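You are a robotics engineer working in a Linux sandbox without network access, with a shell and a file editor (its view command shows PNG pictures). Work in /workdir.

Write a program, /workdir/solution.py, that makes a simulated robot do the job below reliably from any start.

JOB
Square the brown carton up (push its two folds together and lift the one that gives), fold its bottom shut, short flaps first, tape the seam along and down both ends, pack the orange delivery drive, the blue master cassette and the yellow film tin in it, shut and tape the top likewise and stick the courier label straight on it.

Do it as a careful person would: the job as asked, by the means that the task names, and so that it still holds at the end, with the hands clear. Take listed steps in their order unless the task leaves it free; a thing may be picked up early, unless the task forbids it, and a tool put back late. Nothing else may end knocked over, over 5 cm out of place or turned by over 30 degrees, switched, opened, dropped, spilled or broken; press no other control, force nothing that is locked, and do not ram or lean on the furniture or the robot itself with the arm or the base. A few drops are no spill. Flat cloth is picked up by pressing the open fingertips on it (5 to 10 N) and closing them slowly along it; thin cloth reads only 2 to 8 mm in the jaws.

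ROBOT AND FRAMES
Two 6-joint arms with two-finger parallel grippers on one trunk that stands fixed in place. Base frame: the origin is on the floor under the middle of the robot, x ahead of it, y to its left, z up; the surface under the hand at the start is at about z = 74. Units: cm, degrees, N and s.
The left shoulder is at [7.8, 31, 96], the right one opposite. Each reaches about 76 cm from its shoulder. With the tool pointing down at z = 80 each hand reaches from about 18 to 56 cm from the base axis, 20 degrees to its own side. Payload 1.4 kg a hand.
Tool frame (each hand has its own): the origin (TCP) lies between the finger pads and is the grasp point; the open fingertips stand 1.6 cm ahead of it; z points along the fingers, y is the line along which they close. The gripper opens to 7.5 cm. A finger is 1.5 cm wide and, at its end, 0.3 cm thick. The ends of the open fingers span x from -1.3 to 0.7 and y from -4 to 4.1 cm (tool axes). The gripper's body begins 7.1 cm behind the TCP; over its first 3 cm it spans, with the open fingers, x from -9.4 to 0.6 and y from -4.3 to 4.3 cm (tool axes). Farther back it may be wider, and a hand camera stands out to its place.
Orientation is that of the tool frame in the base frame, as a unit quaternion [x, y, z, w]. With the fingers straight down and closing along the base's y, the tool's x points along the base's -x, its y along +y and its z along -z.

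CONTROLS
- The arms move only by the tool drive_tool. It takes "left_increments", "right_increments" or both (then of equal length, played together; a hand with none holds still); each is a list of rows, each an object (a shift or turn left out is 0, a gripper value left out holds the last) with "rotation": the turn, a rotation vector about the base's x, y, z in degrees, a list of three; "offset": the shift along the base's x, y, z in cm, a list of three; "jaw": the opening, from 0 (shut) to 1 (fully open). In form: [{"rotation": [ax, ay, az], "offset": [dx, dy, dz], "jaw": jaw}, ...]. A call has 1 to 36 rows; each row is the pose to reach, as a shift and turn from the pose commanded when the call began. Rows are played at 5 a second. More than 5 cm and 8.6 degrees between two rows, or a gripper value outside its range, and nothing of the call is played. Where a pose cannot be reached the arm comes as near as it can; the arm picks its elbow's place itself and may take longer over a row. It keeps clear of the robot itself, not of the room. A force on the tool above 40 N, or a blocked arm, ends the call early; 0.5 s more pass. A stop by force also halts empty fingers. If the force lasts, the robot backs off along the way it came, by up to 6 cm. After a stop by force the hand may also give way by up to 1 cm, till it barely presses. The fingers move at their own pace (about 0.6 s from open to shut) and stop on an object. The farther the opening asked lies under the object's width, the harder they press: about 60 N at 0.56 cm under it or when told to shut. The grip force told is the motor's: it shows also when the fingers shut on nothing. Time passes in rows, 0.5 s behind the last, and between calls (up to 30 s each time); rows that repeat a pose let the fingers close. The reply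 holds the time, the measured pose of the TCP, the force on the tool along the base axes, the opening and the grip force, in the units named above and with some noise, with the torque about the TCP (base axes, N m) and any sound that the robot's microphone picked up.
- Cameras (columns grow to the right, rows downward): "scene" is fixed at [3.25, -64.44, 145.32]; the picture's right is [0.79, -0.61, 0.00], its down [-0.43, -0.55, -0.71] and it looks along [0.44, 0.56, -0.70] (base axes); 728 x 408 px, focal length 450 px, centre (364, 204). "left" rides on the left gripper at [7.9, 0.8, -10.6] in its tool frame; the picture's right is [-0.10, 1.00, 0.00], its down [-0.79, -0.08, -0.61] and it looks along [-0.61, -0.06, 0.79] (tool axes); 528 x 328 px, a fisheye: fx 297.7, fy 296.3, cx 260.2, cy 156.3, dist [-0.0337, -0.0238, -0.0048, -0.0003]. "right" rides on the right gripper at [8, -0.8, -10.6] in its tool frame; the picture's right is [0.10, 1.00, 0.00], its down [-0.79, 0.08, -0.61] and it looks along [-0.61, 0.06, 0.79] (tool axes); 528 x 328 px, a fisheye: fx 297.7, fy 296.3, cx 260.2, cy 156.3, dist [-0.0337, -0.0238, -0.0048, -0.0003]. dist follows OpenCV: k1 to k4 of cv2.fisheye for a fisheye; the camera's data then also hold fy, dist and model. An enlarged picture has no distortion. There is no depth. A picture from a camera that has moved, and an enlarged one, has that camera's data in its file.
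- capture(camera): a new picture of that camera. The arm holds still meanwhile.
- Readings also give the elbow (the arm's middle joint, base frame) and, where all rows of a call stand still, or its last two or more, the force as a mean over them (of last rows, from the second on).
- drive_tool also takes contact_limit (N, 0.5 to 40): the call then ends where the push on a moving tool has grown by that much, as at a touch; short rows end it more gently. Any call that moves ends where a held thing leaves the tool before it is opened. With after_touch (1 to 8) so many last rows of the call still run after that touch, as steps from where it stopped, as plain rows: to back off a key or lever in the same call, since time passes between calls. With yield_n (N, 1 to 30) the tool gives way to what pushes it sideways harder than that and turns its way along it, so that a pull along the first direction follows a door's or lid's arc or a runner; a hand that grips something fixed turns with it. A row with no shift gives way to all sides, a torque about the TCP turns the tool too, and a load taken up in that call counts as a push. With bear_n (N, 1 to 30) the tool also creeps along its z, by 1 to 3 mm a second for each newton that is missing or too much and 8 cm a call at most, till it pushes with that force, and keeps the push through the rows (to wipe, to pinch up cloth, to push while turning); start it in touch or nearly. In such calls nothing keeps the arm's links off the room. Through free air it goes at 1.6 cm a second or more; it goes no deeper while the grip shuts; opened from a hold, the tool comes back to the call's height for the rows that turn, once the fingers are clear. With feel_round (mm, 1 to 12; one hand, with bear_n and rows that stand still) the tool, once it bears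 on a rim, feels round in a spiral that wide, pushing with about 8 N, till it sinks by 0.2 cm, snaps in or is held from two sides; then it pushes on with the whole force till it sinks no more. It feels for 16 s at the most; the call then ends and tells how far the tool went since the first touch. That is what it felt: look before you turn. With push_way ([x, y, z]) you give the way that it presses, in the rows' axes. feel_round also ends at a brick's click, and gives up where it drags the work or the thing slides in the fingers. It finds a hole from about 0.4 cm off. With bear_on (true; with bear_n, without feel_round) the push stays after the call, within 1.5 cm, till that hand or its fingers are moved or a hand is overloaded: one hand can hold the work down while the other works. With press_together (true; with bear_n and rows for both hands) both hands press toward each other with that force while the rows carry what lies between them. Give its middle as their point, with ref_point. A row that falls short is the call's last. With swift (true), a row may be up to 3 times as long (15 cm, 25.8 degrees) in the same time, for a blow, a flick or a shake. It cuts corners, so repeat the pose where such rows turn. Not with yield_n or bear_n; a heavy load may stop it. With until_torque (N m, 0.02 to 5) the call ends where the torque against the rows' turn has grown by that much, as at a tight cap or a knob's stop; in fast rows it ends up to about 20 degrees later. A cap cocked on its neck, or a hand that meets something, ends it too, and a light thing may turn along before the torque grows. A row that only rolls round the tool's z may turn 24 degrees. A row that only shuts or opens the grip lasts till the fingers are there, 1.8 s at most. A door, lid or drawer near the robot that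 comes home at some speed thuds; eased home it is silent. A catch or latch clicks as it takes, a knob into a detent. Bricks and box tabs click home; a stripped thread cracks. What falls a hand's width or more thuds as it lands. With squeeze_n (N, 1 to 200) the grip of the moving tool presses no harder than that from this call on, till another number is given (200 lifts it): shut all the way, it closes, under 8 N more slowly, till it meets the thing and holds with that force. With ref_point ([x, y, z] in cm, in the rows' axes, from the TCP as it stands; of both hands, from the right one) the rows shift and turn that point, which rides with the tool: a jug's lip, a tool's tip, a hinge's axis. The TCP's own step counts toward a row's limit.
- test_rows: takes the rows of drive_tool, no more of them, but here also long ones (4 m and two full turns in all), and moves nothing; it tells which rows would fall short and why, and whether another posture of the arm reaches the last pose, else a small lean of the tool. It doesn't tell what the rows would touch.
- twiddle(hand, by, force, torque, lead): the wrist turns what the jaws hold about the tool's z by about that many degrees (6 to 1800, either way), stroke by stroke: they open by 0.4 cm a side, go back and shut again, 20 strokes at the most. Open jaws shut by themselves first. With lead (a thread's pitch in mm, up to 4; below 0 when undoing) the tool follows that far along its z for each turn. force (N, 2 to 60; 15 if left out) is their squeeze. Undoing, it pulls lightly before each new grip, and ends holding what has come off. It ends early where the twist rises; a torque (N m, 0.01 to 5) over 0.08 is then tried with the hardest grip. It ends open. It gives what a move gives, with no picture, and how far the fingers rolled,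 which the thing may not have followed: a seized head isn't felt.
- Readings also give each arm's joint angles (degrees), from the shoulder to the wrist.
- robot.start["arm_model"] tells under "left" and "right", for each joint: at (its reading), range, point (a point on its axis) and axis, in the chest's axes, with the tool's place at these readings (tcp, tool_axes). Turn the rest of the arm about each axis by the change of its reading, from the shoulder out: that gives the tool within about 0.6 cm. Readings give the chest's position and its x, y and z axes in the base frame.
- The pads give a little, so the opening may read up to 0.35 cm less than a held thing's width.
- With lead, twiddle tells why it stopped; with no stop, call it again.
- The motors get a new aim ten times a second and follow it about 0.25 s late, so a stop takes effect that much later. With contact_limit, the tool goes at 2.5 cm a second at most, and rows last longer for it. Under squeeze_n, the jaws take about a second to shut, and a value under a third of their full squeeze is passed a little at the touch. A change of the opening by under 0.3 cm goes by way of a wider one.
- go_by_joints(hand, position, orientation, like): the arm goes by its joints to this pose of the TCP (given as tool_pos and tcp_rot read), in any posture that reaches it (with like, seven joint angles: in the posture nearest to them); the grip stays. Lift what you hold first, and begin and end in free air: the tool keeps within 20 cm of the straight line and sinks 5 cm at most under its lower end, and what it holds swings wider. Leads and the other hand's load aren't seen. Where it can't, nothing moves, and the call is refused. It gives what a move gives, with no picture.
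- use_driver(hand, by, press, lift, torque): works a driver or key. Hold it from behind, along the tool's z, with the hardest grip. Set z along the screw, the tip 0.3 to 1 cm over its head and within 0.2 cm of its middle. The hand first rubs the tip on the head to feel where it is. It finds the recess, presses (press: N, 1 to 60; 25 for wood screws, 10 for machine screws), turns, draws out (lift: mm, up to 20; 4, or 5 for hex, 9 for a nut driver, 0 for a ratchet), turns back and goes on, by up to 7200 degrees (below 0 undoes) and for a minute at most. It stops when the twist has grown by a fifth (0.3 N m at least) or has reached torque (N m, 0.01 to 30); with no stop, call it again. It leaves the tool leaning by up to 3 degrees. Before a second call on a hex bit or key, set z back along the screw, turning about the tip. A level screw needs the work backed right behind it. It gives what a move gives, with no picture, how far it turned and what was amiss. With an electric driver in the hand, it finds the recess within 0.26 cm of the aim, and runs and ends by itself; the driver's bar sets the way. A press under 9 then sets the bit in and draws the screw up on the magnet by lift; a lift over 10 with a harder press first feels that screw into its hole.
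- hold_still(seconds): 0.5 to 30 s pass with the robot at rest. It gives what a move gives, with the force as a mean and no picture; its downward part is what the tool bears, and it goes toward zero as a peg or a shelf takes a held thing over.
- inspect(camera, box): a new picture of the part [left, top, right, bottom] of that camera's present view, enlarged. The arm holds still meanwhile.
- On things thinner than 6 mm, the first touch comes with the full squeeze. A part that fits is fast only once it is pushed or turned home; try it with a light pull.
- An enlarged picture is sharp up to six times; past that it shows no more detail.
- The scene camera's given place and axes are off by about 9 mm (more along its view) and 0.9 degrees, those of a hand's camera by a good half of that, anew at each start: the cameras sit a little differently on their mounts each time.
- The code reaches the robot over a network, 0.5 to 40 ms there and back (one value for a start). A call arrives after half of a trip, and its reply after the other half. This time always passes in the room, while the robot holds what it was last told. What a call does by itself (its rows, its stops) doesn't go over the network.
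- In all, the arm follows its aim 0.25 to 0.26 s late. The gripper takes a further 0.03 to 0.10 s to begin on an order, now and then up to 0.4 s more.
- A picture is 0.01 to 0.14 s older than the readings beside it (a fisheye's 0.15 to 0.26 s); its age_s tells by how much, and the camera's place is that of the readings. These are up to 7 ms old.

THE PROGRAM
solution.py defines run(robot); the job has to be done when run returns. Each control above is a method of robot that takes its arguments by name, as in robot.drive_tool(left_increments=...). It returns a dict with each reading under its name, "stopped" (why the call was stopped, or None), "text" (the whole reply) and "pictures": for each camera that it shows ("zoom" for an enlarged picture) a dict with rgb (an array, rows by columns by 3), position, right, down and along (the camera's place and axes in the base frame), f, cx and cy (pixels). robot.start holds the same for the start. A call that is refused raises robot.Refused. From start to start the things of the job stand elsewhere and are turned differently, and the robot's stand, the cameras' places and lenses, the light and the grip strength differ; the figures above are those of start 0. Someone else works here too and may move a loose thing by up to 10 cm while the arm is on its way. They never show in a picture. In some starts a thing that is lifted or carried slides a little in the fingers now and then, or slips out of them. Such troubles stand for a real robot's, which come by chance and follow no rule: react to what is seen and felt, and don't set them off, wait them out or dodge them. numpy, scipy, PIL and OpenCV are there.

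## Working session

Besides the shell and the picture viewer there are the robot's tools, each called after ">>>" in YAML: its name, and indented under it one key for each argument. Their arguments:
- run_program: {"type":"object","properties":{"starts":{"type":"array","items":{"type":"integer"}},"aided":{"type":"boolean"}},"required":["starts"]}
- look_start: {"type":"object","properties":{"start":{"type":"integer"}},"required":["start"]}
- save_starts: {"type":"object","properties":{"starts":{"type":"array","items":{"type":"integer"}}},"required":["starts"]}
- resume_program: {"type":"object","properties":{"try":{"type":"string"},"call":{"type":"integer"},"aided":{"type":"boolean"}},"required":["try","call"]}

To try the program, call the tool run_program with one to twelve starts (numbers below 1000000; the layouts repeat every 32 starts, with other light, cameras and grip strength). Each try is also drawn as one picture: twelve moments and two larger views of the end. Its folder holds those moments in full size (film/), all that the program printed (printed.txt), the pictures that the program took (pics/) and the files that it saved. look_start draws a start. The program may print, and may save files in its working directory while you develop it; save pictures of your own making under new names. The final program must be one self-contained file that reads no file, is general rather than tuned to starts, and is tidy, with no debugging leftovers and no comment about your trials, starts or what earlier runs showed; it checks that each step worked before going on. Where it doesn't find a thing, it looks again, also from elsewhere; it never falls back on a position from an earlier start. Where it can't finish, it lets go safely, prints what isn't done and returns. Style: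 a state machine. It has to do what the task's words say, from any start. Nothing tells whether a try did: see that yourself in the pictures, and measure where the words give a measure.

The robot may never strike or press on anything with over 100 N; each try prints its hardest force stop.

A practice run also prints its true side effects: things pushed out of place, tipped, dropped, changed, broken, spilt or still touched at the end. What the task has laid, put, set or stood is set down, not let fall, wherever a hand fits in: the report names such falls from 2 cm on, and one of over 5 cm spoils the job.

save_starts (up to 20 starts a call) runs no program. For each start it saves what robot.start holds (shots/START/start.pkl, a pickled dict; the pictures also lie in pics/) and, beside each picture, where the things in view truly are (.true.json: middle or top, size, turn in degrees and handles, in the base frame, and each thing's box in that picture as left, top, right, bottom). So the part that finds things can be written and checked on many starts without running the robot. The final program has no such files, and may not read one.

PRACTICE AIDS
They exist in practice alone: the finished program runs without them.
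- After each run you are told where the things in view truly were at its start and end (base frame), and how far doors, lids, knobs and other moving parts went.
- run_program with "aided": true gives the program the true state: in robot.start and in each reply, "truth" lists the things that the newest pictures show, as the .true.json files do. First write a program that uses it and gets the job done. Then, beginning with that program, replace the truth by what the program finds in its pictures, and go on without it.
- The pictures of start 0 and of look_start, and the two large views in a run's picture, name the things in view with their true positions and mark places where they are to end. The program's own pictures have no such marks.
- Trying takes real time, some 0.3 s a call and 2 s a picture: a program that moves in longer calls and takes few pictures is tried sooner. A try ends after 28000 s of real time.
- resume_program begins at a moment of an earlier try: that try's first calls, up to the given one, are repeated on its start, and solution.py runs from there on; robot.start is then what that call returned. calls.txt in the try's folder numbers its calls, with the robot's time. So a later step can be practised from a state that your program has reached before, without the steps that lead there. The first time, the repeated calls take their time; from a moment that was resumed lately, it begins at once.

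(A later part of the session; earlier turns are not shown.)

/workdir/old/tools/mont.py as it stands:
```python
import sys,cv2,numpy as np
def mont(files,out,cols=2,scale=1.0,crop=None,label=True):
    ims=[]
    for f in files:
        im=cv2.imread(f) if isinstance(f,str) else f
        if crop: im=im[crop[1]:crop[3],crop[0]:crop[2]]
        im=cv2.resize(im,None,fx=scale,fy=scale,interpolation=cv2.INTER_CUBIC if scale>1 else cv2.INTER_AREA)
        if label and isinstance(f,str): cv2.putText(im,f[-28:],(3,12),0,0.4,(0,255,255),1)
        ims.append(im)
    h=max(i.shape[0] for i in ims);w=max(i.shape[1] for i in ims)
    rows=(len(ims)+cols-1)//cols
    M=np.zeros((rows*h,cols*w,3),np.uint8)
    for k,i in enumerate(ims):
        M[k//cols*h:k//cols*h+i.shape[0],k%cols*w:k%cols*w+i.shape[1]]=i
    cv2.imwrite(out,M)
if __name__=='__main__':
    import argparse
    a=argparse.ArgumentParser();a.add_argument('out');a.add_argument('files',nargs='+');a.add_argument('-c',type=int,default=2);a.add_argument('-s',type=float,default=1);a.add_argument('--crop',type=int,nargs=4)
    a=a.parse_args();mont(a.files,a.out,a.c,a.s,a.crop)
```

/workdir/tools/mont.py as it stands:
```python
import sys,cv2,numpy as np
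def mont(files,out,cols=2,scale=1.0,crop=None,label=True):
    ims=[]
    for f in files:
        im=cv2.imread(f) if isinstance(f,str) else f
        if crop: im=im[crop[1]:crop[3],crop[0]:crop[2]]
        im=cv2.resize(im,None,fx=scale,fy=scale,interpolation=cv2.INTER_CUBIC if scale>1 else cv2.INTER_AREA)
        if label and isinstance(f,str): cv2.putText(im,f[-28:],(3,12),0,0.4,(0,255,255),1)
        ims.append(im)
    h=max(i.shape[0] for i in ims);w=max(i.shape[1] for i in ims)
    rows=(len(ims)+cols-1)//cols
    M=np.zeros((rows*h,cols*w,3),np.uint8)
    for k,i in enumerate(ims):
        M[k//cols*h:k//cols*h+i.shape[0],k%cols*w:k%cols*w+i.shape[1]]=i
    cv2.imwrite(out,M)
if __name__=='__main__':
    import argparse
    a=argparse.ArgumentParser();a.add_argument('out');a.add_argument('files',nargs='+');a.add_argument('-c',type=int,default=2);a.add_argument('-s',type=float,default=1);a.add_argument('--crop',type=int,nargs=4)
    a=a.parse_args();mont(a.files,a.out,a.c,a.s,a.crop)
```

>>> run_program:
  starts: [346,347,348,349,350,351,352,353,354,355]

```text
start 346: the program ran to its end; ended at 855 s after 624 calls; force stops 0; side effects: none; picture: runs/092_start346/film.png
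truly, at the start (base frame, cm): brown carton middle [49.8, -23.1, 74.2], turned -79.0 degrees; orange delivery drive middle [36.8, 9.5, 75.0], turned -60.0 degrees; brown carton inside top [45.7, -23.9, 80.8], turned -79.0 degrees; blue master cassette middle [42.1, -2.0, 74.8], turned -179.0 degrees; yellow film tin middle [51.8, 7.8, 75.0], turned 96.0 degrees; courier label middle [63.2, 5.7, 81.5], turned -66.0 degrees; brown carton left bottom flap middle [41.5, -21.1, 74.8], turned to 0.0 degrees (shut 90.0, open 0.0); brown carton front bottom flap middle [41.8, -24.6, 74.2], turned to 0.0 degrees (shut 90.0, open 0.0); brown carton back bottom flap middle [44.3, -37.4, 75.0], turned to 0.0 degrees (shut 90.0, open 0.0); brown carton left wall middle [49.1, -19.7, 74.8], turned to 2.0 degrees (shut 90.0, open 0.0); brown carton back wall middle [52.3, -35.9, 75.0], turned to 178.0 degrees (shut 90.0, open 0.0); yellow t-shirt middle [52.8, 46.3, 77.2], its own corners (two of the hem, then the upper outer ends) [[50.4, 43.6, 74.1], [51.4, 49.4, 74.1], [49.9, 55.4, 74.1], [57.4, 41.6, 74.1]], the middle of its top edge [54.0, 48.0, 79.8], 20% lying open; brown carton left top flap middle [56.7, -18.2, 74.8], turned to 0.0 degrees (shut 90.0, open 0.0); brown carton front top flap middle [57.8, -21.6, 74.2], turned to 0.0 degrees (shut 90.0, open 0.0); brown carton back top flap middle [60.3, -34.3, 75.0], turned to 0.0 degrees (shut 90.0, open 0.0); red tape gun middle [48.9, -54.8, 76.9], turned -7.0 degrees
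truly, at the end (base frame, cm): brown carton middle [48.7, 3.2, 85.4], turned 150.0 degrees; orange delivery drive middle [34.9, 26.9, 75.0], turned -54.0 degrees; brown carton inside top [45.3, -2.6, 89.6], turned 150.0 degrees; blue master cassette middle [50.6, 25.7, 74.8], turned -142.0 degrees; yellow film tin middle [44.6, 33.1, 75.0], turned 127.0 degrees; courier label middle [63.2, 5.7, 81.5], turned -66.0 degrees; brown carton back bottom flap middle [42.8, -5.7, 92.2], turned to 53.1 degrees (shut 90.0, open 0.0); brown carton right bottom flap middle [39.0, 0.9, 89.9], turned to 89.2 degrees (shut 90.0, open 0.0); brown carton back wall middle [41.4, -8.0, 85.4], turned to 93.0 degrees (shut 90.0, open 0.0); brown carton right wall middle [36.2, 2.7, 85.4], turned to 87.0 degrees (shut 90.0, open 0.0); brown carton front bottom flap middle [47.4, 0.9, 92.2], turned to 53.0 degrees (shut 90.0, open 0.0); brown carton left bottom flap middle [51.1, -5.7, 89.9], turned to 89.2 degrees (shut 90.0, open 0.0); brown carton back top flap middle [41.4, -8.0, 77.3], turned to 0.4 degrees (shut 90.0, open 0.0); brown carton right top flap middle [36.2, 2.7, 77.6], turned to -0.0 degrees (shut 90.0, open 0.0); brown carton left wall middle [53.9, -7.5, 85.4], turned to 87.0 degrees (shut 90.0, open 0.0); brown carton front top flap middle [48.5, 2.8, 77.3], turned to 7.2 degrees (shut 90.0, open 0.0)
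truly, parts that move: brown carton left bottom flap turns from 90 (shut) to 0 (open) degrees: 0 at the start, 0 to 159.2 on the way, 89.2 at the end; brown carton front bottom flap turns from 90 (shut) to 0 (open) degrees: 0 at the start, -2.1 to 90.5 on the way, 53 at the end; brown carton back bottom flap turns from 90 (shut) to 0 (open) degrees: 0 at the start, -3.4 to 90.5 on the way, 53.1 at the end; brown carton left wall turns from 90 (shut) to 0 (open) degrees: 2 at the start, 2 to 112.9 on the way, 87 at the end; brown carton back wall turns from 90 (shut) to 0 (open) degrees: 178 at the start, 67.1 to 178 on the way, 93 at the end; brown carton left top flap turns from 90 (shut) to 0 (open) degrees: 0 at the start, 0 to 0 on the way, -0 at the end; brown carton front top flap turns from 90 (shut) to 0 (open) degrees: 0 at the start, 0 to 8.8 on the way, 7.2 at the end; brown carton back top flap turns from 90 (shut) to 0 (open) degrees: 0 at the start, -0.4 to 1.9 on the way, 0.4 at the end
tape: stopped in row 15 (right hand): the held thing left the tool; the commanded pose is now the measured one
take_gun: the tape gun was not found
take_gun: the tape gun was not found
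take_gun: the tape gun was not found
take_gun: the tape gun was not found
take_gun: the tape gun was not found
take_gun: the tape gun was not found
Not done: take_gun and the steps after it.

start 347: the program ran to its end; ended at 836 s after 599 calls; force stops 0; side effects: none; picture: runs/092_start347/film.png
truly, at the start (base frame, cm): brown carton middle [45.3, -11.0, 74.2], turned -86.0 degrees; orange delivery drive middle [44.4, 7.1, 75.0], turned -75.0 degrees; brown carton inside top [41.1, -11.3, 80.8], turned -86.0 degrees; blue master cassette middle [57.3, 5.3, 74.8], turned 113.0 degrees; yellow film tin middle [55.7, 22.7, 75.0], turned -143.0 degrees; courier label middle [77.0, 11.0, 81.5], turned -114.0 degrees; brown carton front bottom flap middle [37.2, -11.6, 74.2], turned to 0.0 degrees (shut 90.0, open 0.0); brown carton left bottom flap middle [37.3, -8.1, 74.8], turned to 0.0 degrees (shut 90.0, open 0.0); brown carton back bottom flap middle [38.2, -24.6, 75.0], turned to 0.0 degrees (shut 90.0, open 0.0); brown carton left wall middle [45.1, -7.5, 74.8], turned to 2.0 degrees (shut 90.0, open 0.0); brown carton right bottom flap middle [38.9, -28.1, 74.4], turned to -0.0 degrees (shut 90.0, open 0.0); brown carton back wall middle [46.3, -24.0, 75.0], turned to 178.0 degrees (shut 90.0, open 0.0); brown carton right wall middle [46.6, -27.5, 74.4], turned to 2.0 degrees (shut 90.0, open 0.0); brown carton left top flap middle [52.8, -6.9, 74.8], turned to 0.0 degrees (shut 90.0, open 0.0); brown carton front top flap middle [53.4, -10.4, 74.2], turned to 0.0 degrees (shut 90.0, open 0.0); brown carton back top flap middle [54.4, -23.3, 75.0], turned to 0.0 degrees (shut 90.0, open 0.0)
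truly, at the end (base frame, cm): brown carton middle [43.6, -7.4, 79.0], turned 153.0 degrees; courier label middle [47.0, -2.1, 84.0], turned -117.0 degrees; red tape gun middle [57.9, -43.9, 76.9], turned 7.0 degrees; brown carton front top flap middle [45.1, -4.4, 83.8], turned to 90.3 degrees (shut 90.0, open 0.0); brown carton right top flap middle [40.5, 1.8, 83.4], turned to 89.9 degrees (shut 90.0, open 0.0); brown carton right wall middle [37.5, 3.3, 79.0], turned to 89.2 degrees (shut 90.0, open 0.0); brown carton left top flap middle [52.6, -4.6, 83.4], turned to 89.9 degrees (shut 90.0, open 0.0); brown carton back wall middle [49.6, 4.6, 79.0], turned to 90.8 degrees (shut 90.0, open 0.0); brown carton back top flap middle [48.0, 1.6, 83.8], turned to 90.3 degrees (shut 90.0, open 0.0); brown carton front bottom flap middle [45.1, -4.4, 74.2], turned to 90.0 degrees (shut 90.0, open 0.0); yellow t-shirt middle [62.8, 56.3, 77.2], its own corners (two of the hem, then the upper outer ends) [[60.4, 53.6, 74.1], [61.4, 59.4, 74.1], [59.9, 65.4, 74.1], [67.4, 51.6, 74.1]], the middle of its top edge [64.0, 58.0, 79.8], 20% lying open; brown carton left wall middle [55.6, -6.1, 79.0], turned to 89.2 degrees (shut 90.0, open 0.0)
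truly, parts that move: brown carton front bottom flap turns from 90 (shut) to 0 (open) degrees: 0 at the start, -2.8 to 90.6 on the way, 90 at the end; brown carton left bottom flap turns from 90 (shut) to 0 (open) degrees: 0 at the start, 0 to 158.5 on the way, 89.8 at the end; brown carton back bottom flap turns from 90 (shut) to 0 (open) degrees: 0 at the start, -1.4 to 90.6 on the way, 90 at the end; brown carton left wall turns from 90 (shut) to 0 (open) degrees: 2 at the start, 2 to 113.5 on the way, 89.2 at the end; brown carton right bottom flap turns from 90 (shut) to 0 (open) degrees: -0 at the start, -0 to 158.1 on the way, 90.9 at the end; brown carton back wall turns from 90 (shut) to 0 (open) degrees: 178 at the start, 66.5 to 178 on the way, 90.8 at the end; brown carton right wall turns from 90 (shut) to 0 (open) degrees: 2 at the start, 2 to 113.5 on the way, 89.2 at the end; brown carton left top flap turns from 90 (shut) to 0 (open) degrees: 0 at the start, 0 to 157 on the way, 89.9 at the end

start 348: the program ran to its end; ended at 829 s after 594 calls; force stops 0; side effects: none; picture: runs/092_start348/film.png
truly, at the start (base frame, cm): brown carton middle [46.5, -0.7, 74.2], turned -78.0 degrees; orange delivery drive middle [40.5, 17.7, 75.0], turned -87.0 degrees; brown carton inside top [42.4, -1.5, 80.8], turned -78.0 degrees; blue master cassette middle [55.4, 30.9, 74.8], turned -168.0 degrees; yellow film tin middle [55.0, 18.8, 75.0], turned 102.0 degrees; courier label middle [73.4, 18.2, 81.5], turned -84.0 degrees; brown carton front bottom flap middle [38.6, -2.3, 74.2], turned to 0.0 degrees (shut 90.0, open 0.0); brown carton left bottom flap middle [38.2, 1.2, 74.8], turned to 0.0 degrees (shut 90.0,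 open 0.0); brown carton back bottom flap middle [41.2, -15.0, 75.0], turned to 0.0 degrees (shut 90.0, open 0.0); brown carton left wall middle [45.8, 2.8, 74.8], turned to 2.0 degrees (shut 90.0, open 0.0); brown carton back wall middle [49.2, -13.4, 75.0], turned to 178.0 degrees (shut 90.0, open 0.0); brown carton left top flap middle [53.4, 4.3, 74.8], turned to 0.0 degrees (shut 90.0, open 0.0); brown carton front top flap middle [54.5, 1.0, 74.2], turned to 0.0 degrees (shut 90.0, open 0.0); brown carton back top flap middle [57.1, -11.7, 75.0], turned to 0.0 degrees (shut 90.0, open 0.0); red tape gun middle [54.9, -30.3, 76.9], turned -4.0 degrees
truly, at the end (base frame, cm): brown carton middle [46.1, 1.1, 79.0], turned -27.0 degrees; courier label middle [44.6, -4.9, 84.0], turned -116.0 degrees; brown carton back wall middle [40.7, -11.1, 79.0], turned to 93.0 degrees (shut 90.0, open 0.0); red tape gun middle [55.1, -30.9, 76.9], turned -3.0 degrees; brown carton back top flap middle [42.2, -8.1, 83.8], turned to 90.2 degrees (shut 90.0, open 0.0); brown carton back bottom flap middle [42.2, -8.1, 74.2], turned to 90.0 degrees (shut 90.0, open 0.0); brown carton left top flap middle [37.3, -1.8, 83.4], turned to 90.0 degrees (shut 90.0, open 0.0); brown carton right wall middle [52.5, -9.6, 79.0], turned to 87.0 degrees (shut 90.0, open 0.0); brown carton front top flap middle [44.6, -1.8, 83.8], turned to 90.3 degrees (shut 90.0, open 0.0); brown carton left wall middle [34.3, -0.4, 79.0], turned to 87.0 degrees (shut 90.0, open 0.0); yellow t-shirt middle [57.8, 66.3, 77.2], its own corners (two of the hem, then the upper outer ends) [[55.4, 63.6, 74.1], [56.4, 69.4, 74.1], [54.9, 75.4, 74.1], [62.4, 61.6, 74.1]], the middle of its top edge [59.0, 68.0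, 79.8], 20% lying open
truly, parts that move: brown carton front bottom flap turns from 90 (shut) to 0 (open) degrees: 0 at the start, -2.1 to 90.6 on the way, 90 at the end; brown carton left bottom flap turns from 90 (shut) to 0 (open) degrees: 0 at the start, 0 to 159.2 on the way, 90 at the end; brown carton back bottom flap turns from 90 (shut) to 0 (open) degrees: 0 at the start, -1.8 to 90.6 on the way, 90 at the end; brown carton left wall turns from 90 (shut) to 0 (open) degrees: 2 at the start, 2 to 110.8 on the way, 87 at the end; brown carton back wall turns from 90 (shut) to 0 (open) degrees: 178 at the start, 69.2 to 178 on the way, 93 at the end; brown carton left top flap turns from 90 (shut) to 0 (open) degrees: 0 at the start, 0 to 160.3 on the way, 90 at the end; brown carton front top flap turns from 90 (shut) to 0 (open) degrees: 0 at the start, -1.4 to 90.4 on the way, 90.3 at the end; brown carton back top flap turns from 90 (shut) to 0 (open) degrees: 0 at the start, -1.5 to 90.4 on the way, 90.2 at the end

start 349: the program ran to its end; ended at 849 s after 613 calls; force stops 0; side effects: none; picture: runs/092_start349/film.png
truly, at the start (base frame, cm): brown carton middle [46.0, -18.8, 74.2], turned -97.0 degrees; orange delivery drive middle [39.2, 13.2, 75.0], turned -65.0 degrees; brown carton inside top [41.8, -18.3, 80.8], turned -97.0 degrees; blue master cassette middle [59.1, 8.8, 74.8], turned -100.0 degrees; yellow film tin middle [61.5, -2.7, 75.0], turned -174.0 degrees; courier label middle [69.5, 4.3, 81.5], turned -85.0 degrees; brown carton left bottom flap middle [38.7, -14.4, 74.8], turned to 0.0 degrees (shut 90.0, open 0.0); brown carton front bottom flap middle [37.9, -17.8, 74.2], turned to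 0.0 degrees (shut 90.0, open 0.0); brown carton left wall middle [46.4, -15.3, 74.8], turned to 2.0 degrees (shut 90.0, open 0.0); brown carton back bottom flap middle [36.4, -30.7, 75.0], turned to 0.0 degrees (shut 90.0, open 0.0); brown carton back wall middle [44.4, -31.7, 75.0], turned to 178.0 degrees (shut 90.0, open 0.0); brown carton right bottom flap middle [36.3, -34.3, 74.4], turned to -0.0 degrees (shut 90.0, open 0.0); brown carton left top flap middle [54.1, -16.2, 74.8], turned to 0.0 degrees (shut 90.0, open 0.0); brown carton front top flap middle [54.0, -19.7, 74.2], turned to 0.0 degrees (shut 90.0, open 0.0); yellow t-shirt middle [57.8, 51.3, 77.2], its own corners (two of the hem, then the upper outer ends) [[55.4, 48.6, 74.1], [56.4, 54.4, 74.1], [54.9, 60.4, 74.1], [62.4, 46.6, 74.1]], the middle of its top edge [59.0, 53.0, 79.8], 20% lying open; brown carton right wall middle [44.0, -35.2, 74.4], turned to 2.0 degrees (shut 90.0, open 0.0)
truly, at the end (base frame, cm): brown carton middle [42.0, -10.0, 79.0], turned 157.0 degrees; courier label middle [45.7, -3.8, 84.0], turned -113.0 degrees; brown carton front top flap middle [43.3, -6.9, 83.8], turned to 90.3 degrees (shut 90.0, open 0.0); red tape gun middle [53.4, -51.8, 76.9], turned 2.0 degrees; yellow t-shirt middle [57.8, 51.3, 77.2], its own corners (two of the hem, then the upper outer ends) [[55.4, 48.6, 74.1], [56.4, 54.4, 74.1], [54.9, 60.4, 74.1], [62.4, 46.6, 74.1]], the middle of its top edge [59.0, 53.0, 79.8], 20% lying open; brown carton left top flap middle [50.8, -6.5, 83.4], turned to 90.0 degrees (shut 90.0, open 0.0); brown carton right top flap middle [38.2, -1.0, 83.4], turned to 90.0 degrees (shut 90.0, open 0.0); brown carton left wall middle [53.9, -7.7, 79.0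], turned to 89.0 degrees (shut 90.0, open 0.0); brown carton back top flap middle [45.7, -0.6, 83.8], turned to 90.3 degrees (shut 90.0, open 0.0); brown carton right wall middle [35.1, 0.2, 79.0], turned to 89.0 degrees (shut 90.0, open 0.0); brown carton back wall middle [47.0, 2.4, 79.0], turned to 91.0 degrees (shut 90.0, open 0.0)
truly, parts that move: brown carton left bottom flap turns from 90 (shut) to 0 (open) degrees: 0 at the start, 0 to 159.1 on the way, 89.8 at the end; brown carton front bottom flap turns from 90 (shut) to 0 (open) degrees: 0 at the start, -2.4 to 90.7 on the way, 90 at the end; brown carton left wall turns from 90 (shut) to 0 (open) degrees: 2 at the start, 2 to 112.8 on the way, 89 at the end; brown carton back bottom flap turns from 90 (shut) to 0 (open) degrees: 0 at the start, -0.9 to 90.7 on the way, 90 at the end; brown carton back wall turns from 90 (shut) to 0 (open) degrees: 178 at the start, 67.2 to 178 on the way, 91 at the end; brown carton right bottom flap turns from 90 (shut) to 0 (open) degrees: -0 at the start, -0 to 157.4 on the way, 89.8 at the end; brown carton left top flap turns from 90 (shut) to 0 (open) degrees: 0 at the start, 0 to 157.2 on the way, 90 at the end; brown carton front top flap turns from 90 (shut) to 0 (open) degrees: 0 at the start, -1.6 to 90.4 on the way, 90.3 at the end

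start 350: the program ran to its end; ended at 883 s after 629 calls; force stops 0; side effects: none; picture: runs/092_start350/film.png
truly, at the start (base frame, cm): brown carton middle [40.2, -17.9, 74.2], turned -81.0 degrees; orange delivery drive middle [36.1, 0.2, 75.0], turned 141.0 degrees; brown carton inside top [36.1, -18.6, 80.8], turned -81.0 degrees; blue master cassette middle [49.3, 4.0, 74.8], turned 41.0 degrees; yellow film tin middle [30.0, 14.8, 75.0], turned 71.0 degrees; courier label middle [58.7, 2.8, 81.5], turned -94.0 degrees; brown carton front bottom flap middle [32.2, -19.3, 74.2], turned to 0.0 degrees (shut 90.0, open 0.0); brown carton left bottom flap middle [32.0, -15.7, 74.8], turned to 0.0 degrees (shut 90.0, open 0.0); brown carton back bottom flap middle [34.3, -32.1, 75.0], turned to 0.0 degrees (shut 90.0, open 0.0); brown carton left wall middle [39.6, -14.5, 74.8], turned to 2.0 degrees (shut 90.0, open 0.0); brown carton back wall middle [42.3, -30.8, 75.0], turned to 178.0 degrees (shut 90.0, open 0.0); brown carton front top flap middle [48.2, -16.6, 74.2], turned to 0.0 degrees (shut 90.0, open 0.0); brown carton left top flap middle [47.3, -13.2, 74.8], turned to 0.0 degrees (shut 90.0, open 0.0); brown carton back top flap middle [50.3, -29.5, 75.0], turned to 0.0 degrees (shut 90.0, open 0.0); red tape gun middle [44.1, -48.1, 76.9], turned 13.0 degrees; label feeder middle [62.0, 2.6, 77.7], turned -94.0 degrees
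truly, at the end (base frame, cm): brown carton middle [46.1, 0.0, 79.0], turned -26.0 degrees; courier label middle [43.5, -6.5, 84.0], turned -116.0 degrees; red tape gun middle [44.0, -48.6, 76.9], turned 14.0 degrees; yellow t-shirt middle [47.8, 51.3, 77.2], its own corners (two of the hem, then the upper outer ends) [[45.4, 48.6, 74.1], [46.4, 54.4, 74.1], [44.9, 60.4, 74.1], [52.4, 46.6, 74.1]], the middle of its top edge [49.0, 53.0, 79.8], 20% lying open; brown carton back wall middle [40.9, -12.3, 79.0], turned to 93.0 degrees (shut 90.0, open 0.0); brown carton back top flap middle [42.3, -9.3, 83.8], turned to 90.2 degrees (shut 90.0, open 0.0); brown carton left top flap middle [37.3, -3.0, 83.4], turned to 90.0 degrees (shut 90.0, open 0.0); brown carton right wall middle [52.7, -10.5, 79.0], turned to 87.0 degrees (shut 90.0, open 0.0); brown carton front top flap middle [44.6, -3.0, 83.8], turned to 90.3 degrees (shut 90.0, open 0.0); brown carton left wall middle [34.3, -1.7, 79.0], turned to 87.0 degrees (shut 90.0, open 0.0); carton leaflet middle [72.3, -31.3, 87.3], turned -89.0 degrees
truly, parts that move: brown carton front bottom flap turns from 90 (shut) to 0 (open) degrees: 0 at the start, -1.5 to 90.5 on the way, 90.1 at the end; brown carton left bottom flap turns from 90 (shut) to 0 (open) degrees: 0 at the start, 0 to 159 on the way, 89.6 at the end; brown carton back bottom flap turns from 90 (shut) to 0 (open) degrees: 0 at the start, -1.2 to 90.6 on the way, 90 at the end; brown carton left wall turns from 90 (shut) to 0 (open) degrees: 2 at the start, 2 to 112.1 on the way, 87 at the end; brown carton back wall turns from 90 (shut) to 0 (open) degrees: 178 at the start, 67.9 to 178 on the way, 93 at the end; brown carton front top flap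 turns from 90 (shut) to 0 (open) degrees: 0 at the start, -1.3 to 90.4 on the way, 90.3 at the end; brown carton left top flap turns from 90 (shut) to 0 (open) degrees: 0 at the start, 0 to 159.3 on the way, 90 at the end; brown carton back top flap turns from 90 (shut) to 0 (open) degrees: 0 at the start, -1.4 to 90.4 on the way, 90.2 at the end
tape: stopped in row 1 (right hand): the held thing left the tool; the commanded pose is now the measured one

start 351: the program ran to its end; ended at 806 s after 598 calls; force stops 0; side effects: none; picture: runs/092_start351/film.png
truly, at the start (base frame, cm): orange delivery drive middle [39.9, 23.5, 75.0], turned 110.0 degrees; brown carton inside top [46.9, -5.4, 80.8], turned -122.0 degrees; blue master cassette middle [36.7, 11.4, 74.8], turned -22.0 degrees; yellow film tin middle [49.3, 25.4, 75.0], turned -93.0 degrees; courier label middle [58.0, 14.4, 81.5], turned -75.0 degrees; brown carton back bottom flap middle [36.7, -14.4, 75.0], turned to 0.0 degrees (shut 90.0, open 0.0); brown carton right bottom flap middle [35.2, -17.5, 74.4], turned to -0.0 degrees (shut 90.0, open 0.0); brown carton back wall middle [43.6, -18.6, 75.0], turned to 178.0 degrees (shut 90.0, open 0.0); brown carton right wall middle [41.7, -21.6, 74.4], turned to 2.0 degrees (shut 90.0, open 0.0); brown carton front bottom flap middle [43.5, -3.3, 74.2], turned to 0.0 degrees (shut 90.0, open 0.0); brown carton left bottom flap middle [45.7, -0.5, 74.8], turned to 0.0 degrees (shut 90.0, open 0.0); brown carton back top flap middle [50.5, -22.9, 75.0], turned to 0.0 degrees (shut 90.0, open 0.0); brown carton left wall middle [52.3, -4.6, 74.8], turned to 2.0 degrees (shut 90.0, open 0.0); brown carton right top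 flap middle [48.3, -25.7, 74.4], turned to -0.0 degrees (shut 90.0, open 0.0); label feeder middle [61.2, 15.2, 77.7], turned -75.0 degrees; brown carton front top flap middle [57.3, -11.9, 74.2], turned to 0.0 degrees (shut 90.0, open 0.0)
truly, at the end (base frame, cm): brown carton middle [46.2, 2.0, 79.0], turned -26.0 degrees; courier label middle [44.7, -4.4, 84.0], turned -116.0 degrees; red tape gun middle [45.6, -39.7, 76.9], turned 3.0 degrees; brown carton back wall middle [40.9, -10.2, 79.0], turned to 93.0 degrees (shut 90.0, open 0.0); brown carton back top flap middle [42.4, -7.3, 83.8], turned to 90.3 degrees (shut 90.0, open 0.0); brown carton right top flap middle [49.6, -7.3, 83.4], turned to 90.4 degrees (shut 90.0, open 0.0); yellow t-shirt middle [52.8, 61.3, 77.2], its own corners (two of the hem, then the upper outer ends) [[50.4, 58.6, 74.1], [51.4, 64.4, 74.1], [49.9, 70.4, 74.1], [57.4, 56.6, 74.1]], the middle of its top edge [54.0, 63.0, 79.8], 20% lying open; brown carton back bottom flap middle [42.4, -7.3, 74.2], turned to 90.0 degrees (shut 90.0, open 0.0); brown carton left top flap middle [37.5, -0.9, 83.4], turned to 90.0 degrees (shut 90.0, open 0.0); brown carton right wall middle [52.7, -8.7, 79.0], turned to 87.0 degrees (shut 90.0, open 0.0); brown carton front top flap middle [44.8, -1.0, 83.8], turned to 90.3 degrees (shut 90.0, open 0.0); brown carton left wall middle [34.4, 0.4, 79.0], turned to 87.0 degrees (shut 90.0, open 0.0); label feeder middle [61.2, 15.2, 77.7], turned -75.0 degrees
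truly, parts that move: brown carton back bottom flap turns from 90 (shut) to 0 (open) degrees: 0 at the start, -1.7 to 90.6 on the way, 90 at the end; brown carton right bottom flap turns from 90 (shut) to 0 (open) degrees: -0 at the start, -0 to 157.8 on the way, 89.8 at the end; brown carton back wall turns from 90 (shut) to 0 (open) degrees: 178 at the start, 68 to 178 on the way, 93 at the end; brown carton right wall turns from 90 (shut) to 0 (open) degrees: 2 at the start, 2 to 112 on the way, 87 at the end; brown carton front bottom flap turns from 90 (shut) to 0 (open) degrees: 0 at the start, -2.8 to 90.6 on the way, 90.2 at the end; brown carton left bottom flap turns from 90 (shut) to 0 (open) degrees: 0 at the start, 0 to 159.9 on the way, 90 at the end; brown carton back top flap turns from 90 (shut) to 0 (open) degrees: 0 at the start, -1.5 to 90.4 on the way, 90.3 at the end; brown carton left wall turns from 90 (shut) to 0 (open) degrees: 2 at the start, 2 to 112 on the way, 87 at the end

start 352: the program ran to its end; ended at 988 s after 716 calls; force stops 0; side effects: none; picture: runs/092_start352/film.png
truly, at the start (base frame, cm): orange delivery drive middle [34.5, 9.1, 75.0], turned -132.0 degrees; brown carton inside top [35.9, -14.0, 80.8], turned -121.0 degrees; blue master cassette middle [55.0, -1.7, 74.8], turned 68.0 degrees; yellow film tin middle [45.7, 2.4, 75.0], turned -41.0 degrees; courier label middle [58.1, 12.9, 81.5], turned -97.0 degrees; brown carton back wall middle [32.8, -27.3, 75.0], turned to 178.0 degrees (shut 90.0, open 0.0); brown carton back top flap middle [39.8, -31.5, 75.0], turned to 0.0 degrees (shut 90.0, open 0.0); brown carton right wall middle [31.0, -30.4, 74.4], turned to 2.0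 degrees (shut 90.0, open 0.0); brown carton left wall middle [41.3, -13.2, 74.8], turned to 2.0 degrees (shut 90.0, open 0.0); brown carton back bottom flap middle [25.9, -23.1, 75.0], turned to 0.0 degrees (shut 90.0, open 0.0); brown carton front top flap middle [46.5, -20.4, 74.2], turned to 0.0 degrees (shut 90.0, open 0.0); brown carton right top flap middle [37.7, -34.3, 74.4], turned to -0.0 degrees (shut 90.0, open 0.0); brown carton left top flap middle [48.0, -17.2, 74.8], turned to 0.0 degrees (shut 90.0, open 0.0); brown carton front bottom flap middle [32.6, -12.0, 74.2], turned to 0.0 degrees (shut 90.0, open 0.0); brown carton right bottom flap middle [24.4, -26.4, 74.4], turned to -0.0 degrees (shut 90.0, open 0.0); brown carton left bottom flap middle [34.7, -9.2, 74.8], turned to 0.0 degrees (shut 90.0, open 0.0)
truly, at the end (base frame, cm): brown carton middle [46.2, 1.9, 79.0], turned -25.0 degrees; courier label middle [44.3, -4.2, 84.0], turned -113.0 degrees; red tape gun middle [41.4, -44.0, 76.9], turned 8.0 degrees; yellow t-shirt middle [47.8, 56.3, 77.2], its own corners (two of the hem, then the upper outer ends) [[45.4, 53.6, 74.1], [46.4, 59.4, 74.1], [44.9, 65.4, 74.1], [52.4, 51.6, 74.1]], the middle of its top edge [49.0, 58.0, 79.8], 20% lying open; brown carton back wall middle [41.0, -10.4, 79.0], turned to 93.0 degrees (shut 90.0, open 0.0); brown carton back top flap middle [42.4, -7.4, 83.8], turned to 90.2 degrees (shut 90.0, open 0.0); brown carton left top flap middle [37.4, -1.1, 83.4], turned to 90.0 degrees (shut 90.0, open 0.0); brown carton right wall middle [52.8, -8.6, 79.0], turned to 87.0 degrees (shut 90.0, open 0.0); brown carton front top flap middle [44.7, -1.0, 83.8], turned to 90.3 degrees (shut 90.0, open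 0.0); brown carton left wall middle [34.4, 0.1, 79.0], turned to 87.0 degrees (shut 90.0, open 0.0); label feeder middle [61.4, 12.5, 77.7], turned -98.0 degrees; carton leaflet middle [72.9, -21.5, 87.3], turned -90.0 degrees
truly, parts that move: brown carton back wall turns from 90 (shut) to 0 (open) degrees: 178 at the start, 67.1 to 178 on the way, 93 at the end; brown carton back top flap turns from 90 (shut) to 0 (open) degrees: 0 at the start, -1.5 to 90.4 on the way, 90.2 at the end; brown carton right wall turns from 90 (shut) to 0 (open) degrees: 2 at the start, 2 to 112.9 on the way, 87 at the end; brown carton left wall turns from 90 (shut) to 0 (open) degrees: 2 at the start, 2 to 112.9 on the way, 87 at the end; brown carton back bottom flap turns from 90 (shut) to 0 (open) degrees: 0 at the start, -1.9 to 90.5 on the way, 90 at the end; brown carton front top flap turns from 90 (shut) to 0 (open) degrees: 0 at the start, -1.3 to 90.4 on the way, 90.3 at the end; brown carton right top flap turns from 90 (shut) to 0 (open) degrees: -0 at the start, -0.1 to 156.6 on the way, 90 at the end; brown carton left top flap turns from 90 (shut) to 0 (open) degrees: 0 at the start, 0 to 159.3 on the way, 90 at the end
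square_up: the carton did not open
put_in: stopped in row 8 (left hand): the held thing left the tool; the commanded pose is now the measured one
take_label: the label stayed on its feeder

start 353: the program ran to its end; ended at 831 s after 594 calls; force stops 0; side effects: none; picture: runs/092_start353/film.png
truly, at the start (base frame, cm): brown carton middle [38.0, -11.9, 74.2], turned -103.0 degrees; orange delivery drive middle [31.9, 6.8, 75.0], turned -97.0 degrees; brown carton inside top [33.9, -11.0, 80.8], turned -103.0 degrees; blue master cassette middle [43.5, 7.5, 74.8], turned 37.0 degrees; yellow film tin middle [38.3, 23.0, 75.0], turned -98.0 degrees; courier label middle [58.1, 11.6, 81.5], turned -97.0 degrees; brown carton front bottom flap middle [30.0, -10.1, 74.2], turned to 0.0 degrees (shut 90.0, open 0.0); brown carton back bottom flap middle [27.2, -22.8, 75.0], turned to 0.0 degrees (shut 90.0, open 0.0); brown carton left bottom flap middle [31.2, -6.8, 74.8], turned to 0.0 degrees (shut 90.0, open 0.0); brown carton back wall middle [35.1, -24.6, 75.0], turned to 178.0 degrees (shut 90.0, open 0.0); brown carton left wall middle [38.7, -8.5, 74.8], turned to 2.0 degrees (shut 90.0, open 0.0); brown carton right bottom flap middle [26.8, -26.3, 74.4], turned to -0.0 degrees (shut 90.0, open 0.0); brown carton right wall middle [34.3, -28.0, 74.4], turned to 2.0 degrees (shut 90.0, open 0.0); brown carton front top flap middle [45.9, -13.7, 74.2], turned to 0.0 degrees (shut 90.0, open 0.0); brown carton left top flap middle [46.3, -10.2, 74.8], turned to 0.0 degrees (shut 90.0, open 0.0); brown carton back top flap middle [43.1, -26.4, 75.0], turned to 0.0 degrees (shut 90.0, open 0.0)
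truly, at the end (base frame, cm): brown carton middle [45.8, 2.0, 79.0], turned -26.0 degrees; courier label middle [44.0, -4.4, 84.0], turned -116.0 degrees; red tape gun middle [44.1, -42.3, 76.9], turned 2.0 degrees; yellow t-shirt middle [47.8, 56.3, 77.2], its own corners (two of the hem, then the upper outer ends) [[45.4, 53.6, 74.1], [46.4, 59.4, 74.1], [44.9, 65.4, 74.1], [52.4, 51.6, 74.1]], the middle of its top edge [49.0, 58.0, 79.8], 20% lying open; brown carton back wall middle [40.5, -10.3, 79.0], turned to 93.0 degrees (shut 90.0, open 0.0); brown carton back top flap middle [41.9, -7.3, 83.8], turned to 90.2 degrees (shut 90.0, open 0.0); brown carton back bottom flap middle [41.9, -7.3, 74.2], turned to 90.0 degrees (shut 90.0, open 0.0); brown carton left top flap middle [37.0, -1.0, 83.4], turned to 90.0 degrees (shut 90.0, open 0.0); brown carton right wall middle [52.2, -8.7, 79.0], turned to 87.0 degrees (shut 90.0, open 0.0); brown carton front top flap middle [44.3, -1.0, 83.8], turned to 90.3 degrees (shut 90.0, open 0.0); brown carton left wall middle [34.0, 0.3, 79.0], turned to 87.0 degrees (shut 90.0, open 0.0); label feeder middle [61.4, 11.2, 77.7], turned -97.0 degrees; carton leaflet middle [72.9, -21.5, 87.3], turned -90.0 degrees
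truly, parts that move: brown carton front bottom flap turns from 90 (shut) to 0 (open) degrees: 0 at the start, -2.7 to 90.6 on the way, 90.2 at the end; brown carton back bottom flap turns from 90 (shut) to 0 (open) degrees: 0 at the start, -2.7 to 90.6 on the way, 90 at the end; brown carton left bottom flap turns from 90 (shut) to 0 (open) degrees: 0 at the start, 0 to 159.4 on the way, 89.6 at the end; brown carton back wall turns from 90 (shut) to 0 (open) degrees: 178 at the start, 66.7 to 178 on the way, 93 at the end; brown carton left wall turns from 90 (shut) to 0 (open) degrees: 2 at the start, 2 to 113.3 on the way, 87 at the end; brown carton right bottom flap turns from 90 (shut) to 0 (open) degrees: -0 at the start, -0 to 157.2 on the way, 89.8 at the end; brown carton right wall turns from 90 (shut) to 0 (open) degrees: 2 at the start, 2 to 113.3 on the way, 87 at the end; brown carton front top flap turns from 90 (shut) to 0 (open) degrees: 0 at the start, -1.9 to 90.4 on the way, 90.3 at the end

start 354: the program ran to its end; ended at 828 s after 590 calls; force stops 0; side effects: none; picture: runs/092_start354/film.png
truly, at the start (base frame, cm): brown carton middle [39.4, -21.0, 74.2], turned -83.0 degrees; orange delivery drive middle [31.7, -2.7, 75.0], turned -84.0 degrees; brown carton inside top [35.2, -21.5, 80.8], turned -83.0 degrees; blue master cassette middle [40.3, -2.5, 74.8], turned -101.0 degrees; yellow film tin middle [49.2, -4.3, 75.0], turned 149.0 degrees; courier label middle [57.5, 8.2, 81.5], turned -79.0 degrees; brown carton left bottom flap middle [31.3, -18.4, 74.8], turned to 0.0 degrees (shut 90.0, open 0.0); brown carton front bottom flap middle [31.3, -22.0, 74.2], turned to 0.0 degrees (shut 90.0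, open 0.0); brown carton left wall middle [39.0, -17.5, 74.8], turned to 2.0 degrees (shut 90.0, open 0.0); brown carton back bottom flap middle [32.8, -34.9, 75.0], turned to 0.0 degrees (shut 90.0, open 0.0); brown carton back wall middle [40.9, -33.9, 75.0], turned to 178.0 degrees (shut 90.0, open 0.0); brown carton left top flap middle [46.7, -16.6, 74.8], turned to 0.0 degrees (shut 90.0, open 0.0); brown carton front top flap middle [47.5, -20.1, 74.2], turned to 0.0 degrees (shut 90.0, open 0.0); brown carton back top flap middle [49.0, -33.0, 75.0], turned to 0.0 degrees (shut 90.0, open 0.0); label feeder middle [60.8, 8.8, 77.7], turned -79.0 degrees; red tape gun middle [42.5, -56.6, 76.9], turned 2.0 degrees
truly, at the end (base frame, cm): brown carton middle [41.5, -12.3, 79.0], turned 153.0 degrees; courier label middle [45.1, -6.3, 84.0], turned -117.0 degrees; yellow t-shirt middle [47.8, 46.3, 77.2], its own corners (two of the hem, then the upper outer ends) [[45.4, 43.6, 74.1], [46.4, 49.4, 74.1], [44.9, 55.4, 74.1], [52.4, 41.6, 74.1]], the middle of its top edge [49.0, 48.0, 79.8], 20% lying open; red tape gun middle [42.5, -57.0, 76.9], turned 3.0 degrees; brown carton front top flap middle [43.0, -9.3, 83.8], turned to 90.2 degrees (shut 90.0, open 0.0); brown carton right top flap middle [38.1, -3.0, 83.3], turned to 91.3 degrees (shut 90.0, open 0.0); brown carton front bottom flap middle [43.0, -9.3, 74.2], turned to 90.0 degrees (shut 90.0, open 0.0); brown carton left wall middle [53.3, -10.7, 79.0], turned to 87.0 degrees (shut 90.0, open 0.0); brown carton back top flap middle [45.4, -3.0, 83.8], turned to 90.2 degrees (shut 90.0, open 0.0); brown carton right wall middle [35.1, -1.6, 79.0], turned to 87.0 degrees (shut 90.0, open 0.0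); carton leaflet middle [71.7, -25.0, 87.3], turned -88.0 degrees; brown carton back wall middle [46.9, 0.0, 79.0], turned to 93.0 degrees (shut 90.0, open 0.0); label feeder middle [60.7, 8.8, 77.7], turned -79.0 degrees
truly, parts that move: brown carton left bottom flap turns from 90 (shut) to 0 (open) degrees: 0 at the start, 0 to 159.1 on the way, 89.8 at the end; brown carton front bottom flap turns from 90 (shut) to 0 (open) degrees: 0 at the start, -3.8 to 90.8 on the way, 90 at the end; brown carton left wall turns from 90 (shut) to 0 (open) degrees: 2 at the start, 2 to 112.8 on the way, 87 at the end; brown carton back bottom flap turns from 90 (shut) to 0 (open) degrees: 0 at the start, -2.6 to 90.8 on the way, 90 at the end; brown carton back wall turns from 90 (shut) to 0 (open) degrees: 178 at the start, 67.2 to 178 on the way, 93 at the end; brown carton left top flap turns from 90 (shut) to 0 (open) degrees: 0 at the start, 0 to 157.9 on the way, 89.9 at the end; brown carton front top flap turns from 90 (shut) to 0 (open) degrees: 0 at the start, -1.4 to 90.4 on the way, 90.2 at the end; brown carton back top flap turns from 90 (shut) to 0 (open) degrees: 0 at the start, -1.6 to 90.4 on the way, 90.2 at the end

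start 355: the program ran to its end; ended at 891 s after 648 calls; force stops 0; side effects: none; picture: runs/092_start355/film.png
truly, at the start (base frame, cm): brown carton middle [37.7, -13.8, 74.2], turned -84.0 degrees; orange delivery drive middle [43.4, 7.9, 75.0], turned -42.0 degrees; brown carton inside top [33.5, -14.2, 80.8], turned -84.0 degrees; blue master cassette middle [49.4, 21.2, 74.8], turned -108.0 degrees; yellow film tin middle [61.1, -10.7, 75.0], turned -32.0 degrees; courier label middle [58.8, 19.6, 81.5], turned -76.0 degrees; brown carton back wall middle [39.1, -26.7, 75.0], turned to 178.0 degrees (shut 90.0, open 0.0); brown carton front bottom flap middle [29.6, -14.7, 74.2], turned to 0.0 degrees (shut 90.0, open 0.0); brown carton back bottom flap middle [31.1, -27.6, 75.0], turned to 0.0 degrees (shut 90.0, open 0.0); brown carton left wall middle [37.3, -10.3, 74.8], turned to 2.0 degrees (shut 90.0, open 0.0); brown carton left bottom flap middle [29.6, -11.1, 74.8], turned to 0.0 degrees (shut 90.0, open 0.0); brown carton right wall middle [39.5, -30.2, 74.4], turned to 2.0 degrees (shut 90.0, open 0.0); brown carton right bottom flap middle [31.8, -31.0, 74.4], turned to -0.0 degrees (shut 90.0, open 0.0); brown carton front top flap middle [45.8, -12.8, 74.2], turned to 0.0 degrees (shut 90.0, open 0.0); brown carton back top flap middle [47.2, -25.8, 75.0], turned to 0.0 degrees (shut 90.0, open 0.0); brown carton left top flap middle [45.0, -9.4, 74.8], turned to 0.0 degrees (shut 90.0, open 0.0)
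truly, at the end (base frame, cm): brown carton middle [46.3, 2.1, 79.0], turned -24.0 degrees; courier label middle [44.6, -4.2, 84.0], turned -114.0 degrees; red tape gun middle [48.2, -43.2, 76.9], turned 13.0 degrees; brown carton back wall middle [41.0, -10.2, 79.0], turned to 90.7 degrees (shut 90.0, open 0.0); brown carton back top flap middle [42.4, -7.1, 83.8], turned to 90.2 degrees (shut 90.0, open 0.0); yellow t-shirt middle [52.8, 56.3, 77.2], its own corners (two of the hem, then the upper outer ends) [[50.4, 53.6, 74.1], [51.4, 59.4, 74.1], [49.9, 65.4, 74.1], [57.4, 51.6, 74.1]], the middle of its top edge [54.0, 58.0, 79.8], 20% lying open; brown carton left top flap middle [37.4, -1.2, 83.4], turned to 90.0 degrees (shut 90.0, open 0.0); brown carton back bottom flap middle [42.4, -7.1, 74.2], turned to 90.0 degrees (shut 90.0, open 0.0); label feeder middle [62.0, 20.4, 77.7], turned -76.0 degrees; brown carton right wall middle [53.0, -8.2, 79.0], turned to 89.3 degrees (shut 90.0, open 0.0); brown carton front top flap middle [45.0, -0.9, 83.8], turned to 90.3 degrees (shut 90.0, open 0.0); brown carton left wall middle [34.4, 0.1, 79.0], turned to 89.3 degrees (shut 90.0, open 0.0)
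truly, parts that move: brown carton back wall turns from 90 (shut) to 0 (open) degrees: 178 at the start, 66.4 to 178 on the way, 90.7 at the end; brown carton front bottom flap turns from 90 (shut) to 0 (open) degrees: 0 at the start, -2.4 to 90.5 on the way, 90 at the end; brown carton back bottom flap turns from 90 (shut) to 0 (open) degrees: 0 at the start, -3.3 to 90.5 on the way, 90 at the end; brown carton left wall turns from 90 (shut) to 0 (open) degrees: 2 at the start, 2 to 113.6 on the way, 89.3 at the end; brown carton left bottom flap turns from 90 (shut) to 0 (open) degrees: 0 at the start, 0 to 159.4 on the way, 90 at the end; brown carton right wall turns from 90 (shut) to 0 (open) degrees: 2 at the start, 2 to 113.6 on the way, 89.3 at the end; brown carton right bottom flap turns from 90 (shut) to 0 (open) degrees: -0 at the start, -0.1 to 158.7 on the way, 89.8 at the end; brown carton front top flap turns from 90 (shut) to 0 (open) degrees: 0 at the start, -1.2 to 90.5 on the way, 90.3 at the end
square_up: the carton did not open
```

```bash
cd /workdir; cat > /tmp/e3.py <<'E'
import glob,sys,os,cv2
sys.path.insert(0,'tools')
from mont import mont
A=[];B=[]
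def pics(d): return sorted(glob.glob(d+'/pics/*.png'),key=lambda f:int(os.path.basename(f).split('_')[0]))
def cut(f,c,t):
    im=cv2.resize(cv2.imread(f)[c[1]:c[3],c[0]:c[2]],(250,170),interpolation=cv2.INTER_AREA);cv2.putText(im,t,(3,14),0,0.5,(255,0,0),2);return im
for s in range(347,356):
    fs=pics(f'runs/092_start{s}'); cam=[f.split('_')[-1][0] for f in fs]
    chk=[i for i in range(len(fs)-2) if cam[i:i+3]==['s','r','l']]
    sc=[i for i,c in enumerate(cam) if c=='s']
    print(s,[os.path.basename(fs[i]) for i in chk])
    b,t=chk[0],chk[-1]
    A+=[cut(fs[b+2],(170,0,450,190),f'{s} bottom near'),cut(fs[b+1],(300,0,528,160),'bottom far'),cut(fs[t+2],(170,0,450,190),'top near'),cut(fs[t+1],(300,0,528,160),'top far'),cut(fs[sc[-1]-2],(110,0,430,220),'label L'),cut(fs[sc[-1]-1],(110,0,430,220),'label R')]
mont(A,'/tmp/a.png',6)
fs=pics('runs/092_start346'); print([os.path.basename(f)[:-4] for f in fs[50:85]])
E
python3 /tmp/e3.py
```

```text
347 ['326_scene.png', '588_scene.png']
348 ['303_scene.png', '583_scene.png']
349 ['324_scene.png', '603_scene.png']
350 ['361_scene.png', '619_scene.png']
351 ['325_scene.png', '586_scene.png']
352 ['364_scene.png', '678_scene.png']
353 ['309_scene.png', '583_scene.png']
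354 ['314_scene.png', '577_scene.png']
355 ['378_scene.png', '639_scene.png']
['216_right', '218_scene', '231_right', '234_right', '241_left', '259_left', '260_right', '262_scene', '274_right', '277_right', '279_scene', '282_right', '284_scene', '288_left', '289_right', '291_scene', '295_left', '296_right', '299_right', '301_scene', '304_right', '315_left', '316_right', '318_scene', '328_left', '329_right', '331_scene', '342_right', '346_right', '348_scene', '351_right', '353_scene', '357_left', '358_right', '360_scene']
```

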